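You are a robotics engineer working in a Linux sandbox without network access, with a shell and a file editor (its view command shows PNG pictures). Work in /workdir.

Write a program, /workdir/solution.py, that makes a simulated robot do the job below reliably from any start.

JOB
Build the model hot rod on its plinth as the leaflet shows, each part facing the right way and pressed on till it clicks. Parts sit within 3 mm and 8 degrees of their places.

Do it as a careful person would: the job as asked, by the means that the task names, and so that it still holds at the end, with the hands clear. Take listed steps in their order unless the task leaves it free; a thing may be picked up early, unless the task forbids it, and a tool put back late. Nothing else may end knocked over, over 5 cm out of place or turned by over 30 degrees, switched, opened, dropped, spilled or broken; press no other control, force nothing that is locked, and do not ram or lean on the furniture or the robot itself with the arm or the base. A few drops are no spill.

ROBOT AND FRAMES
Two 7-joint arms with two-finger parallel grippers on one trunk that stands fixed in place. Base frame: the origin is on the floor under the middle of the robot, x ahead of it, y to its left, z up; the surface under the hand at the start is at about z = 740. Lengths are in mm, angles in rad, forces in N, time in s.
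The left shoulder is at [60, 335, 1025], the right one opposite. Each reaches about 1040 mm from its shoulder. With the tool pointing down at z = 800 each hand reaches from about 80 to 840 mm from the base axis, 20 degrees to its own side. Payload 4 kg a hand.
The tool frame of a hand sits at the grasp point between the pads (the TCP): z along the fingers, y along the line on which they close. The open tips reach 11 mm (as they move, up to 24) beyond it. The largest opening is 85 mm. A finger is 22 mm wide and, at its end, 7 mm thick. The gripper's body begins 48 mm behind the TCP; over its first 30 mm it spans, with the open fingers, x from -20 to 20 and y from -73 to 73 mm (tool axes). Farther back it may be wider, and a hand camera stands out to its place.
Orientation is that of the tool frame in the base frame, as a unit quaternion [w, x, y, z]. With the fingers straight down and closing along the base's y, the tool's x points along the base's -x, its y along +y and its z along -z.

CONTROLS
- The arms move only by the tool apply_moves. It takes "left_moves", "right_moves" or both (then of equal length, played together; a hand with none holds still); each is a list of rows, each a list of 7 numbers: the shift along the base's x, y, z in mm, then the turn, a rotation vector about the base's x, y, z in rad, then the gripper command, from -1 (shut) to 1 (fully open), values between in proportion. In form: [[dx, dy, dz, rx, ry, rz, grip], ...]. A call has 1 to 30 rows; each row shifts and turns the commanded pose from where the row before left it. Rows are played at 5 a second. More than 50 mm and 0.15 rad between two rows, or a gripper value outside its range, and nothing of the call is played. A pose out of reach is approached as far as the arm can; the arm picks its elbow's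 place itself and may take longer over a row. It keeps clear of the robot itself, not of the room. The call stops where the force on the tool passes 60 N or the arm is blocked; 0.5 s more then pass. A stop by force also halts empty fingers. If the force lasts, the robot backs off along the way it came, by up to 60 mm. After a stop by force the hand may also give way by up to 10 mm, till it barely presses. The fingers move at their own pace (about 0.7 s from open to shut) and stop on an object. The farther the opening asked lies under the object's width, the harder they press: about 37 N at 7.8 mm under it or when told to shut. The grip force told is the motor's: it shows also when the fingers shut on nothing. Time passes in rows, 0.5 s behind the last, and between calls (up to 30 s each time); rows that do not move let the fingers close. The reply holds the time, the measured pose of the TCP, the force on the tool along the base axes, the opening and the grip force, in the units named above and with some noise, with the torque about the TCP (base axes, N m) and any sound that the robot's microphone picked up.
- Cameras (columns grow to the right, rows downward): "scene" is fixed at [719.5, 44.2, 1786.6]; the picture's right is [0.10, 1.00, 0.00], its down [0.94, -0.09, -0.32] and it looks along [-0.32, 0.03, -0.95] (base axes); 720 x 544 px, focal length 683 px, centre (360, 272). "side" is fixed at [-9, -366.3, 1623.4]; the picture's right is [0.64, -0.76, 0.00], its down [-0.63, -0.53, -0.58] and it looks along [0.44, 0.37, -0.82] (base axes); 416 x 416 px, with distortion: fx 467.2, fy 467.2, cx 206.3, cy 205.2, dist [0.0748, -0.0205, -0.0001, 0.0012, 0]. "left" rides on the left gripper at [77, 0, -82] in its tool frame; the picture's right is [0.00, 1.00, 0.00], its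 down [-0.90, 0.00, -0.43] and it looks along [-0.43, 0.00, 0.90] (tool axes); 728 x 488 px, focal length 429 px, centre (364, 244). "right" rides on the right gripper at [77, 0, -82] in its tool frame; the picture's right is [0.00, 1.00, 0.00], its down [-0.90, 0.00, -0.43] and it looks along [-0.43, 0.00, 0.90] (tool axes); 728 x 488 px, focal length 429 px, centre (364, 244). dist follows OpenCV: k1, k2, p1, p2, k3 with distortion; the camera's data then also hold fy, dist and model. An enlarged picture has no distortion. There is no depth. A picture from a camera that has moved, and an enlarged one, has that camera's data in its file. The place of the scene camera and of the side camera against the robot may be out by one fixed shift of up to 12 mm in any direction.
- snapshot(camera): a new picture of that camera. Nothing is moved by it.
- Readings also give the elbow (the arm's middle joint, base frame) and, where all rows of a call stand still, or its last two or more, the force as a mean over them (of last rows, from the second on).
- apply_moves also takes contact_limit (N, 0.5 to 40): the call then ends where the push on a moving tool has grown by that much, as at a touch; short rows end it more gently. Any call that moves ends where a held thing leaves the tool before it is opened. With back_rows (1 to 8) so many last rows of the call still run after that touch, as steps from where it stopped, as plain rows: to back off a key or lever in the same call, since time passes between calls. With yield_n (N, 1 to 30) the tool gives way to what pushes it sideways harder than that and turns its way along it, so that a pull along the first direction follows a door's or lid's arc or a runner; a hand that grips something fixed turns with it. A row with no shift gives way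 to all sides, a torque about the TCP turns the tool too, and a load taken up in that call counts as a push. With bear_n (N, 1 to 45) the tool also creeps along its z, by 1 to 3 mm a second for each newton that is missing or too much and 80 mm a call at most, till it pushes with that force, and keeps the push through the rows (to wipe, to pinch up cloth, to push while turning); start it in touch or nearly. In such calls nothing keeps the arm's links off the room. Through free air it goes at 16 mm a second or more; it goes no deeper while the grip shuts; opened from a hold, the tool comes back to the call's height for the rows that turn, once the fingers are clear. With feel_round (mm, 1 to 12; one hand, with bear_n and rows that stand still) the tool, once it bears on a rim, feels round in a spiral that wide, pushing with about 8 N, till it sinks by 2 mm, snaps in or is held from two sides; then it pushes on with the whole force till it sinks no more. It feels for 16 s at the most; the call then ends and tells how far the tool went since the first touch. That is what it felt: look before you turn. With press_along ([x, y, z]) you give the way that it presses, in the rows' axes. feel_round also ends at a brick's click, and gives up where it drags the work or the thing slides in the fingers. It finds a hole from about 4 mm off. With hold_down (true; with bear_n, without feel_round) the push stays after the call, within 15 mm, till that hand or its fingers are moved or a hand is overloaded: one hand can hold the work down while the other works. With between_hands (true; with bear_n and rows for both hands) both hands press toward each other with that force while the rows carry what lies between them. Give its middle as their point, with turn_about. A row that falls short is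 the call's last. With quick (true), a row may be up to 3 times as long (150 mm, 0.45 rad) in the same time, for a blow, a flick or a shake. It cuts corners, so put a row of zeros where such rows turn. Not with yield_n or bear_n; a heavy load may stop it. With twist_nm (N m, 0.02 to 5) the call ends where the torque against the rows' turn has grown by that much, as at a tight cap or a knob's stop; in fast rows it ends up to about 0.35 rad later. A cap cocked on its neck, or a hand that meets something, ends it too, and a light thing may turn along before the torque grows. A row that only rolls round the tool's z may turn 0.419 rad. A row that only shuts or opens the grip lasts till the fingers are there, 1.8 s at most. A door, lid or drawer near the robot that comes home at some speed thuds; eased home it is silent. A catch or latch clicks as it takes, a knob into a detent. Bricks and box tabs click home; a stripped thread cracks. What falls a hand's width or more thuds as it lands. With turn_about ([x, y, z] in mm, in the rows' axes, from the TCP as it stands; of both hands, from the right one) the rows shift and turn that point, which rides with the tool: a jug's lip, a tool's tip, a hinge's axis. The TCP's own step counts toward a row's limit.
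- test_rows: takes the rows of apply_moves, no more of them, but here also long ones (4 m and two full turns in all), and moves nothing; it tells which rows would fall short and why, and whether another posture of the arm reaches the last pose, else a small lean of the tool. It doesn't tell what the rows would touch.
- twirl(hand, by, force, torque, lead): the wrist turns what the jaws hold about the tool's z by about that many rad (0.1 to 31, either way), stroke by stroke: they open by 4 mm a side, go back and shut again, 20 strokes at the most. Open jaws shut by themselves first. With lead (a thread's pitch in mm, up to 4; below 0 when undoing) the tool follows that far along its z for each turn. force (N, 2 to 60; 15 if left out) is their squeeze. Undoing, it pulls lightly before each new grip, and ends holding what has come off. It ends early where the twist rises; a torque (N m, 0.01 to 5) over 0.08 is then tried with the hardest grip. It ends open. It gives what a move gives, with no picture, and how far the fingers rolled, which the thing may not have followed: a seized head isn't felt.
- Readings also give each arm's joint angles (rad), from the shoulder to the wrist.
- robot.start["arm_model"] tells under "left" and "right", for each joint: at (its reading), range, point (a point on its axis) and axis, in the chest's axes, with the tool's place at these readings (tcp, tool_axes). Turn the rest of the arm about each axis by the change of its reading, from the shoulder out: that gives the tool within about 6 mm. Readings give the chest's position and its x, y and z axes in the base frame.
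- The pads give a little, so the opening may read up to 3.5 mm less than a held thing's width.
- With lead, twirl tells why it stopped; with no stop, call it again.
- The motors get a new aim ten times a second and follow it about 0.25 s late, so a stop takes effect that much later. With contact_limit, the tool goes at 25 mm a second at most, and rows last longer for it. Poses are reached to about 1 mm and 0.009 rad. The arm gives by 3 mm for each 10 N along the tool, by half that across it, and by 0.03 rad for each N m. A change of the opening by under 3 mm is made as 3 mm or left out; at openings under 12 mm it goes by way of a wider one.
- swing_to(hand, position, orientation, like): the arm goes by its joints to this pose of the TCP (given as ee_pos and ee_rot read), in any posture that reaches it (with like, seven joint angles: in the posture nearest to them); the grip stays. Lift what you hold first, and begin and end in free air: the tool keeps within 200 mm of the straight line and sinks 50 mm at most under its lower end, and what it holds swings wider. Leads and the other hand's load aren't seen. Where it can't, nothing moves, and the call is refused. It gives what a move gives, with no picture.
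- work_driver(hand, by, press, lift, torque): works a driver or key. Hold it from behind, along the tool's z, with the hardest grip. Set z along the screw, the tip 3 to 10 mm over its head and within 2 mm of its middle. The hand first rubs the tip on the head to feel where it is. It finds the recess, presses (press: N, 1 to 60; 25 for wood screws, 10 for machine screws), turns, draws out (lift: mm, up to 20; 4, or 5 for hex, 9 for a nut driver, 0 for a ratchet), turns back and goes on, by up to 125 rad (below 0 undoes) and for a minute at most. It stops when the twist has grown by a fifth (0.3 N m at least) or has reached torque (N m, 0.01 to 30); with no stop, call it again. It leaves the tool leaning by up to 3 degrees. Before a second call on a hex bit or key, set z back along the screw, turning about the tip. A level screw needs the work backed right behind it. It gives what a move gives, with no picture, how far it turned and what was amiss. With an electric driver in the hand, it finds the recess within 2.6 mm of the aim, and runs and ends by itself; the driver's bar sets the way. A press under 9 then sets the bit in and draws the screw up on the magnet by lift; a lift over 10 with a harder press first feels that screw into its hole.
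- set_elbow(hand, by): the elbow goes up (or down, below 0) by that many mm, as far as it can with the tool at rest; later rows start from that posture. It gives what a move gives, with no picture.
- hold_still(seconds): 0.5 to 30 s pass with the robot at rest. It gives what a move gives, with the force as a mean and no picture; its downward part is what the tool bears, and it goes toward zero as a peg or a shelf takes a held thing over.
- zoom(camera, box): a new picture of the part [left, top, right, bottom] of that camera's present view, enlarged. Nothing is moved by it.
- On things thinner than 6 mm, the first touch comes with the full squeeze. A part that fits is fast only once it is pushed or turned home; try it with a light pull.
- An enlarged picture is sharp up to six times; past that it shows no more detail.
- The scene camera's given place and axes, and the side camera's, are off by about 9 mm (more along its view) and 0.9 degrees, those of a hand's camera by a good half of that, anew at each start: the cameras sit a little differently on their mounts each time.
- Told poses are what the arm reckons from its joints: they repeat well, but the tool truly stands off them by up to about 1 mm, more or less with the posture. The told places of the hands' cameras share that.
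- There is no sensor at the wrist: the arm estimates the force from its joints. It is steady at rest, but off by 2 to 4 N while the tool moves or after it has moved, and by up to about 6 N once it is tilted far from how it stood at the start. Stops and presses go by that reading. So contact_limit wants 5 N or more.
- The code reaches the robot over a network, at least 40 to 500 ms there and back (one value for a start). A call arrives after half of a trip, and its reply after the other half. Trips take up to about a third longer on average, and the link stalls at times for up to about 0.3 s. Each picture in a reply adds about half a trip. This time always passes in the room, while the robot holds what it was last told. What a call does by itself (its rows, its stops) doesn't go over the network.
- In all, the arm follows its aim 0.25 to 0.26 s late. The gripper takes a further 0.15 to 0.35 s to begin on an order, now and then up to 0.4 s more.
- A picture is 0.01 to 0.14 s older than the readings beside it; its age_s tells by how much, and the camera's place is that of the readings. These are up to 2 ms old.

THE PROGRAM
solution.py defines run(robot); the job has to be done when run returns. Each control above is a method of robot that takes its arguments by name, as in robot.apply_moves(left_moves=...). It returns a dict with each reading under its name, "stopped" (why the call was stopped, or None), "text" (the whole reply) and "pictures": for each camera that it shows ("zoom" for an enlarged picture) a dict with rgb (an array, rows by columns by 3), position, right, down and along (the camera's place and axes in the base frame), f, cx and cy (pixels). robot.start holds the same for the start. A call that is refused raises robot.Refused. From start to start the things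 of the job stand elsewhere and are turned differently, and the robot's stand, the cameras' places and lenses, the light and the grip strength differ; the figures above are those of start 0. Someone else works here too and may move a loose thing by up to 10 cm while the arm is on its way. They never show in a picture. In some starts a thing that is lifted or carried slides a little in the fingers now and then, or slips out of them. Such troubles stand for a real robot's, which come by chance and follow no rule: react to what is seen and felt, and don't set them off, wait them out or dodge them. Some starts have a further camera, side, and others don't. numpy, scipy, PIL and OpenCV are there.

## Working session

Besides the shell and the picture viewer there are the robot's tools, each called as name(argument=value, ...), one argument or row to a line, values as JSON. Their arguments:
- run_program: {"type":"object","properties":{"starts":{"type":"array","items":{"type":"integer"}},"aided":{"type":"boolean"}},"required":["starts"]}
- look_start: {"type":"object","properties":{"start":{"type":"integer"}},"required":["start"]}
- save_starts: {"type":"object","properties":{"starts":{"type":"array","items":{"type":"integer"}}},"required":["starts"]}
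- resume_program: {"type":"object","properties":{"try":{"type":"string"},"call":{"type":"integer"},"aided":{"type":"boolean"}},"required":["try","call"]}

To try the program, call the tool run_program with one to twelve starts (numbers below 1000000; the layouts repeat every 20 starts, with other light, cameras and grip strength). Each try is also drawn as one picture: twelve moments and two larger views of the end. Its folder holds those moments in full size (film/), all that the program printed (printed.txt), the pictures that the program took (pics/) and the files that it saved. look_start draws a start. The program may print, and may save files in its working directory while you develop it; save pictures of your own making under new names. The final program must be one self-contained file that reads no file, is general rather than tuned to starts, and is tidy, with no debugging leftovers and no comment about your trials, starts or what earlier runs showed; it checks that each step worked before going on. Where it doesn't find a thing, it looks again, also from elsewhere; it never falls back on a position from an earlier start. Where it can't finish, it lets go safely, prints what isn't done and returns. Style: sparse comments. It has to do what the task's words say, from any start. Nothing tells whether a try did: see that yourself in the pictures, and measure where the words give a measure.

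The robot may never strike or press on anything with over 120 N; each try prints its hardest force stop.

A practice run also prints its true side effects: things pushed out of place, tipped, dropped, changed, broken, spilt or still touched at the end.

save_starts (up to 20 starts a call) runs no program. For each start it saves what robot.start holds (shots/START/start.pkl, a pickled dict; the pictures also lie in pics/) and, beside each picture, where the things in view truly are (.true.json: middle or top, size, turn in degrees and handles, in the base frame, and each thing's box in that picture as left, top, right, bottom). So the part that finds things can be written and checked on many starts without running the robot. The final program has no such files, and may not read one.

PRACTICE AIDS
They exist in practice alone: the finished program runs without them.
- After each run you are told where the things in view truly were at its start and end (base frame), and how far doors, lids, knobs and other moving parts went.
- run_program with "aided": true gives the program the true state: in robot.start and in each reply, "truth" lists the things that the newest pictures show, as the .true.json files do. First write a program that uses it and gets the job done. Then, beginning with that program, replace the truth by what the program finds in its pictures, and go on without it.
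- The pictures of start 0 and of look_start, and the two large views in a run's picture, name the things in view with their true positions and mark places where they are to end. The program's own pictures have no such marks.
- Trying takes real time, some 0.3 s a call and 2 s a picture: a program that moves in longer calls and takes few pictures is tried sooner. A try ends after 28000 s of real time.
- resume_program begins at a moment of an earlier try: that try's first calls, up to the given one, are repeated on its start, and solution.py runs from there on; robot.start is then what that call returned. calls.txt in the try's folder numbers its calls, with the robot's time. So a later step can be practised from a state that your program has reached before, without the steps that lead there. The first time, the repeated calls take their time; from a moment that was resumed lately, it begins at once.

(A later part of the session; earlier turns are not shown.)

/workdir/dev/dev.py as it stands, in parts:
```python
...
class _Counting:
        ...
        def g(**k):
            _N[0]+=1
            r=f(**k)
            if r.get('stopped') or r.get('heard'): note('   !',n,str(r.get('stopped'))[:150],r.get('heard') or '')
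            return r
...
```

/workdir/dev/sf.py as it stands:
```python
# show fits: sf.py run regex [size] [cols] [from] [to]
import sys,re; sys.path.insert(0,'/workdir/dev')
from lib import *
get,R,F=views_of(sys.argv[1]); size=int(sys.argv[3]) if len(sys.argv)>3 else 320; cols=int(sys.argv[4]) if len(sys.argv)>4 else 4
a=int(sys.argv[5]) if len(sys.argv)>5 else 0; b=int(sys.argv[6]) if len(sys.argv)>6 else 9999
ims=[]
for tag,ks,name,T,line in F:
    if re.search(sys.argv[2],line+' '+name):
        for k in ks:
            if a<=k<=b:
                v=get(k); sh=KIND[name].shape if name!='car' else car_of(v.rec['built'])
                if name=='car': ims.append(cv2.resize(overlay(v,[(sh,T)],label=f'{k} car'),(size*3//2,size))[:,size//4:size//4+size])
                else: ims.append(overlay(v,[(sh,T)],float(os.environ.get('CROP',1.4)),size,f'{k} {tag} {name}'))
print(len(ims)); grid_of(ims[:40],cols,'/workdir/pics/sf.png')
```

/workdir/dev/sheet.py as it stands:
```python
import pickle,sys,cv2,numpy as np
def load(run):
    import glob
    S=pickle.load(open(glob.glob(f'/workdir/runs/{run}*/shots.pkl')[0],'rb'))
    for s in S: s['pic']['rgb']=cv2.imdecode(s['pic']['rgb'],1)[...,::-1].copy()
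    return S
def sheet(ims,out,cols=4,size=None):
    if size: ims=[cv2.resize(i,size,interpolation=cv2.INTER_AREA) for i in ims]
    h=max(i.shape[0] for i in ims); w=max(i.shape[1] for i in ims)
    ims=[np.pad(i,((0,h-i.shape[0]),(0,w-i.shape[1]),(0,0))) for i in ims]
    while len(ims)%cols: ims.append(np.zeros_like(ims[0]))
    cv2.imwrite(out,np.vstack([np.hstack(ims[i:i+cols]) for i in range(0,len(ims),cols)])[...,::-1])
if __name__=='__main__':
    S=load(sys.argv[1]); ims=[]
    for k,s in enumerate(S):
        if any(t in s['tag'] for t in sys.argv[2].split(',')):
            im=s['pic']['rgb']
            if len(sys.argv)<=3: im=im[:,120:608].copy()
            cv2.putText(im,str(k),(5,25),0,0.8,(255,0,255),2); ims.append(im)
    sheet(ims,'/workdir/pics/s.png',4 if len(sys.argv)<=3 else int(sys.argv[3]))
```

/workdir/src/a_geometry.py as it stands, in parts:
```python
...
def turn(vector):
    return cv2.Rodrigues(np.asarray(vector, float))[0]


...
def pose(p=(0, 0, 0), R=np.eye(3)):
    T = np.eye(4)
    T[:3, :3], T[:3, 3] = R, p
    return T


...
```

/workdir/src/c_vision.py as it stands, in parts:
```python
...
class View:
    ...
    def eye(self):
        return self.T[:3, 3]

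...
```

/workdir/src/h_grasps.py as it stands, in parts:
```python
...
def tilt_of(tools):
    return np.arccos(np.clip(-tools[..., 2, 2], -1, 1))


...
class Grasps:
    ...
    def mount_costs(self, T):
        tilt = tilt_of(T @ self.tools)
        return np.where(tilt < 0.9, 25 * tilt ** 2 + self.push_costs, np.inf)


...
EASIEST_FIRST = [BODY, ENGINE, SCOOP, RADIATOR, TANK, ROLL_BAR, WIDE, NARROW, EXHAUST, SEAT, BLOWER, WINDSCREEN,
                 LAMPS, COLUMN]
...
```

```bash
cd /workdir && cat > dev/routes.py <<'EOF'
import sys; sys.path.insert(0,'/workdir/dev')
from lib import *
for k in EASIEST_FIRST:
    if len(sys.argv)>1 and not any(a in k.name for a in sys.argv[1:]): continue
    t=time.time(); g=k.grasps; print(k.name,len(g.tools),'%.1fs'%(time.time()-t))
    direct=g.mount_costs(pose(R=turn(-np.pi/2*Y) if k.round else np.eye(3)))
    for r,T in enumerate(g.rests):
        n=g.next[r]; o=g.onward[:,n].argmin(); tool=T@g.tools[n]
        print('  rest',r,T[2,:3],'to_go %.1f'%g.to_go[r],'axis',g.tools[n,:3,1],'w %.1f'%g.widths[n],'c %.1f'%g.costs[n],'tilt %.0f'%np.degrees(tilt_of(tool)),
          'mount tilt %.0f'%np.degrees(tilt_of(g.tools[n])) if direct[n]<=g.onward[o,n] else '-> rest %d tilt %.0f'%(g.releases[o][0],np.degrees(tilt_of(g.releases[o][1]@g.tools[n]))))
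EOF
python3 dev/routes.py; CROP=1.5 python3 dev/sf.py 015 'engine|headlamp' 320 4 8 61
```

```text
body 38764 4.4s
  rest 0 [0. 0. 1.] to_go 1.6 axis [1. 0. 0.] w 75.5 c 1.3 tilt 0 mount tilt 0
  rest 1 [-0.02  0.   -1.  ] to_go 14.6 axis [0. 1. 0.] w 57.4 c 1.6 tilt 39 -> rest 5 tilt 52
  rest 2 [ 0. -1.  0.] to_go 6.8 axis [-1. -0. -0.] w 75.5 c 1.3 tilt 68 mount tilt 22
  rest 3 [-0.  1.  0.] to_go 6.8 axis [1. 0. 0.] w 75.5 c 1.3 tilt 68 mount tilt 23
  rest 4 [-1.  0.  0.] to_go 6.7 axis [0. 1. 0.] w 57.4 c 1.3 tilt 68 mount tilt 22
  rest 5 [1. 0. 0.] to_go 6.7 axis [ 0. -1. -0.] w 57.4 c 1.4 tilt 68 mount tilt 23
engine block 17560 1.9s
  rest 0 [-0.   -0.95  0.31] to_go 4.5 axis [-1. -0. -0.] w 55.5 c 2.4 tilt 64 mount tilt 8
  rest 1 [0.   0.95 0.31] to_go 4.5 axis [1. 0. 0.] w 55.5 c 2.4 tilt 64 mount tilt 8
  rest 2 [-0. -0.  1.] to_go 1.7 axis [0. 1. 0.] w 39.5 c 1.5 tilt 0 mount tilt 0
  rest 3 [-0.   -0.29 -0.96] to_go 13.3 axis [ 1.  0. -0.] w 55.5 c 2.5 tilt 36 -> rest 0 tilt 56
  rest 4 [-0.    0.29 -0.96] to_go 13.3 axis [-1.  0.  0.] w 55.5 c 2.5 tilt 36 -> rest 1 tilt 56
  rest 5 [ 0.94  0.   -0.35] to_go 10.0 axis [0. 1. 0.] w 39.5 c 1.5 tilt 51 -> rest 2 tilt 60
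  rest 6 [ 0.  0. -1.] to_go 13.8 axis [ 1.  0. -0.] w 55.5 c 2.5 tilt 45 -> rest 0 tilt 63
air scoop 17384 1.7s
  rest 0 [-0.41 -0.   -0.91] to_go 15.7 axis [-0.  1.  0.] w 25.9 c 3.4 tilt 51 -> rest 6 tilt 31
  rest 1 [-0.17  0.98  0.12] to_go 7.8 axis [1. 0. 0.] w 28.1 c 3.3 tilt 69 mount tilt 15
  rest 2 [-0.17 -0.98  0.12] to_go 7.8 axis [-1. -0. -0.] w 28.1 c 3.3 tilt 69 mount tilt 15
  rest 3 [-0.  0.  1.] to_go 2.7 axis [1. 0. 0.] w 28.1 c 2.3 tilt 0 mount tilt 0
  rest 4 [ 1. -0.  0.] to_go 13.5 axis [ 0. -1. -0.] w 15.4 c 4.1 tilt 60 mount tilt 30
  rest 5 [0.77 0.   0.64] to_go 6.6 axis [0. 1. 0.] w 25.7 c 3.8 tilt 50 mount tilt 0
  rest 6 [-0.96 -0.    0.28] to_go 5.4 axis [0. 1. 0.] w 25.9 c 2.3 tilt 66 mount tilt 8
radiator 30706 2.2s
  rest 0 [ 1. -0.  0.] to_go 8.7 axis [ 0. -1. -0.] w 33.8 c 2.5 tilt 68 mount tilt 23
  rest 1 [-1. -0. -0.] to_go 8.7 axis [0. 1. 0.] w 33.8 c 2.5 tilt 68 mount tilt 22
  rest 2 [-0. -0.  1.] to_go 1.4 axis [0. 1. 0.] w 33.8 c 1.3 tilt 0 mount tilt 0
  rest 3 [ 0. -1.  0.] to_go 7.2 axis [-1. -0. -0.] w 11.8 c 1.5 tilt 68 mount tilt 22
  rest 4 [ 0.  1. -0.] to_go 7.2 axis [1. 0. 0.] w 11.8 c 1.5 tilt 68 mount tilt 23
  rest 5 [ 0.    0.44 -0.9 ] to_go 14.5 axis [1. 0. 0.] w 11.8 c 1.6 tilt 34 -> rest 4 tilt 30
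  rest 6 [ 0.   -0.44 -0.9 ] to_go 14.5 axis [ 1.  0. -0.] w 11.8 c 1.6 tilt 34 -> rest 3 tilt 30
tank 18624 1.7s
  rest 0 [-0.99 -0.    0.12] to_go 6.0 axis [0. 1. 0.] w 40.8 c 2.1 tilt 68 mount tilt 15
  rest 1 [ 0.99 -0.    0.12] to_go 6.0 axis [ 0. -1. -0.] w 40.8 c 2.1 tilt 68 mount tilt 15
  rest 2 [-0. -0.  1.] to_go 1.6 axis [1. 0. 0.] w 23.9 c 1.4 tilt 0 mount tilt 0
  rest 3 [ 0. -1.  0.] to_go 7.0 axis [-1. -0. -0.] w 23.9 c 1.4 tilt 68 mount tilt 22
  rest 4 [-0.  1. -0.] to_go 7.0 axis [1. 0. 0.] w 23.9 c 1.4 tilt 68 mount tilt 23
  rest 5 [-0. -0. -1.] to_go 15.5 axis [-0.  1.  0.] w 40.8 c 2.5 tilt 52 -> rest 0 tilt 45
roll bar 30184 1.7s
  rest 0 [ 1.    0.   -0.06] to_go 12.6 axis [ 0. -1. -0.] w 48.0 c 3.6 tilt 64 mount tilt 30
  rest 1 [-1.   -0.   -0.06] to_go 12.6 axis [0. 1. 0.] w 48.0 c 3.6 tilt 64 mount tilt 30
  rest 2 [0. 0. 1.] to_go 1.5 axis [0. 1. 0.] w 44.9 c 1.4 tilt 0 mount tilt 0
  rest 3 [-0.    1.   -0.03] to_go 7.9 axis [1. 0. 0.] w 5.2 c 2.0 tilt 69 mount tilt 23
  rest 4 [ 0.   -1.   -0.03] to_go 7.9 axis [-1. -0. -0.] w 5.2 c 2.0 tilt 69 mount tilt 22
wide wheel 5460 0.6s
  rest 0 [ 0.  0. -1.] to_go 8.0 axis [-0. -1. -0.] w 49.7 c 2.4 tilt 68 mount tilt 112
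  rest 1 [-0. -0.  1.] to_go 8.0 axis [0. 1. 0.] w 49.7 c 2.4 tilt 68 mount tilt 68
  rest 2 [1. 0. 0.] to_go 1.5 axis [0. 1. 0.] w 49.7 c 1.3 tilt 0 mount tilt 90
narrow wheel 4504 0.2s
  rest 0 [ 0.  0. -1.] to_go 9.4 axis [-0. -1. -0.] w 39.7 c 3.2 tilt 68 mount tilt 112
  rest 1 [-0. -0.  1.] to_go 9.4 axis [0. 1. 0.] w 39.7 c 3.2 tilt 68 mount tilt 68
  rest 2 [1. 0. 0.] to_go 2.1 axis [0. 1. 0.] w 39.9 c 1.9 tilt 0 mount tilt 90
exhaust 13764 0.6s
  rest 0 [-0.    0.99  0.13] to_go 7.4 axis [1. 0. 0.] w 33.8 c 3.2 tilt 68 mount tilt 15
  rest 1 [0. 0. 1.] to_go 2.0 axis [1. 0. 0.] w 31.1 c 1.8 tilt 0 mount tilt 0
  rest 2 [-0.   -0.99 -0.17] to_go 12.9 axis [1. 0. 0.] w 31.1 c 4.0 tilt 47 -> rest 1 tilt 52
  rest 3 [ 1.    0.   -0.07] to_go 9.7 axis [ 0. -1. -0.] w 11.8 c 2.9 tilt 71 mount tilt 23
  rest 4 [-1.    0.   -0.07] to_go 9.7 axis [0. 1. 0.] w 11.8 c 2.9 tilt 71 mount tilt 22
seat 38880 1.9s
  rest 0 [-0.  1.  0.] to_go 7.9 axis [ 1.   -0.   -0.05] w 8.6 c 2.0 tilt 68 mount tilt 23
  rest 1 [-0. -1. -0.] to_go 7.9 axis [-1.   -0.    0.05] w 8.6 c 2.0 tilt 67 mount tilt 23
  rest 2 [-1.   -0.    0.04] to_go 7.5 axis [0. 1. 0.] w 21.4 c 1.8 tilt 65 mount tilt 22
  rest 3 [ 0.81  0.   -0.59] to_go 12.8 axis [ 0. -1. -0.] w 21.4 c 1.8 tilt 66 -> rest 4 tilt 45
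  rest 4 [-0. -0.  1.] to_go 1.8 axis [ 1.   -0.   -0.05] w 8.6 c 1.6 tilt 3 mount tilt 3
blower 27122 1.2s
  rest 0 [0. 0. 1.] to_go 2.4 axis [0. 1. 0.] w 19.8 c 1.9 tilt 0 mount tilt 0
  rest 1 [ 0. -1.  0.] to_go 8.5 axis [-1. -0. -0.] w 38.9 c 2.6 tilt 68 mount tilt 22
  rest 2 [0. 1. 0.] to_go 8.5 axis [1. 0. 0.] w 38.9 c 2.6 tilt 68 mount tilt 23
  rest 3 [-1.  0.  0.] to_go 7.3 axis [0. 1. 0.] w 19.8 c 1.5 tilt 68 mount tilt 22
  rest 4 [-0.    0.54 -0.84] to_go 17.3 axis [1. 0. 0.] w 38.9 c 2.9 tilt 35 -> rest 2 tilt 23
  rest 5 [-0.   -0.54 -0.84] to_go 17.3 axis [ 1.  0. -0.] w 38.9 c 2.9 tilt 35 -> rest 1 tilt 22
  rest 6 [ 0. -0. -1.] to_go 15.7 axis [-0. -1. -0.] w 19.8 c 2.1 tilt 52 -> rest 7 tilt 38
  rest 7 [ 1. -0. -0.] to_go 6.9 axis [ 0. -1. -0.] w 19.8 c 1.4 tilt 68 mount tilt 23
windscreen 16956 1.1s
  rest 0 [-1.   -0.    0.02] to_go 9.3 axis [0. 1. 0.] w 50.6 c 3.2 tilt 66 mount tilt 22
  rest 1 [ 0.93 -0.   -0.38] to_go 21.0 axis [ 0. -1. -0.] w 50.6 c 3.2 tilt 67 mount tilt 45
  rest 2 [0. 0. 1.] to_go 1.9 axis [0. 1. 0.] w 50.8 c 1.5 tilt 0 mount tilt 0
headlamp bar 16048 0.9s
  rest 0 [-1.    0.    0.01] to_go 11.0 axis [0. 1. 0.] w 57.7 c 4.2 tilt 67 mount tilt 22
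  rest 1 [ 1. -0. -0.] to_go 11.9 axis [ 0. -1. -0.] w 21.4 c 3.0 tilt 60 mount tilt 30
  rest 2 [-0.  0.  1.] to_go 2.7 axis [1. 0. 0.] w 11.4 c 2.3 tilt 0 mount tilt 0
steering column 14130 0.6s
  rest 0 [-0.   -0.99  0.13] to_go 9.1 axis [-1. -0. -0.] w 14.4 c 3.5 tilt 60 mount tilt 22
  rest 1 [0.   0.99 0.13] to_go 9.1 axis [1. 0. 0.] w 14.4 c 3.5 tilt 60 mount tilt 23
  rest 2 [-0.97  0.    0.25] to_go 6.6 axis [0. 1. 0.] w 13.2 c 3.9 tilt 68 mount tilt 8
  rest 3 [ 1.    0.   -0.04] to_go 10.2 axis [ 0. -1. -0.] w 13.2 c 3.5 tilt 70 mount tilt 23
  rest 4 [-0.  0.  1.] to_go 4.4 axis [0. 1. 0.] w 22.9 c 3.6 tilt 0 mount tilt 0
  rest 5 [-0.41 -0.   -0.91] to_go 15.8 axis [-0. -1.  0.] w 13.2 c 3.0 tilt 28 -> rest 2 tilt 52
12
```

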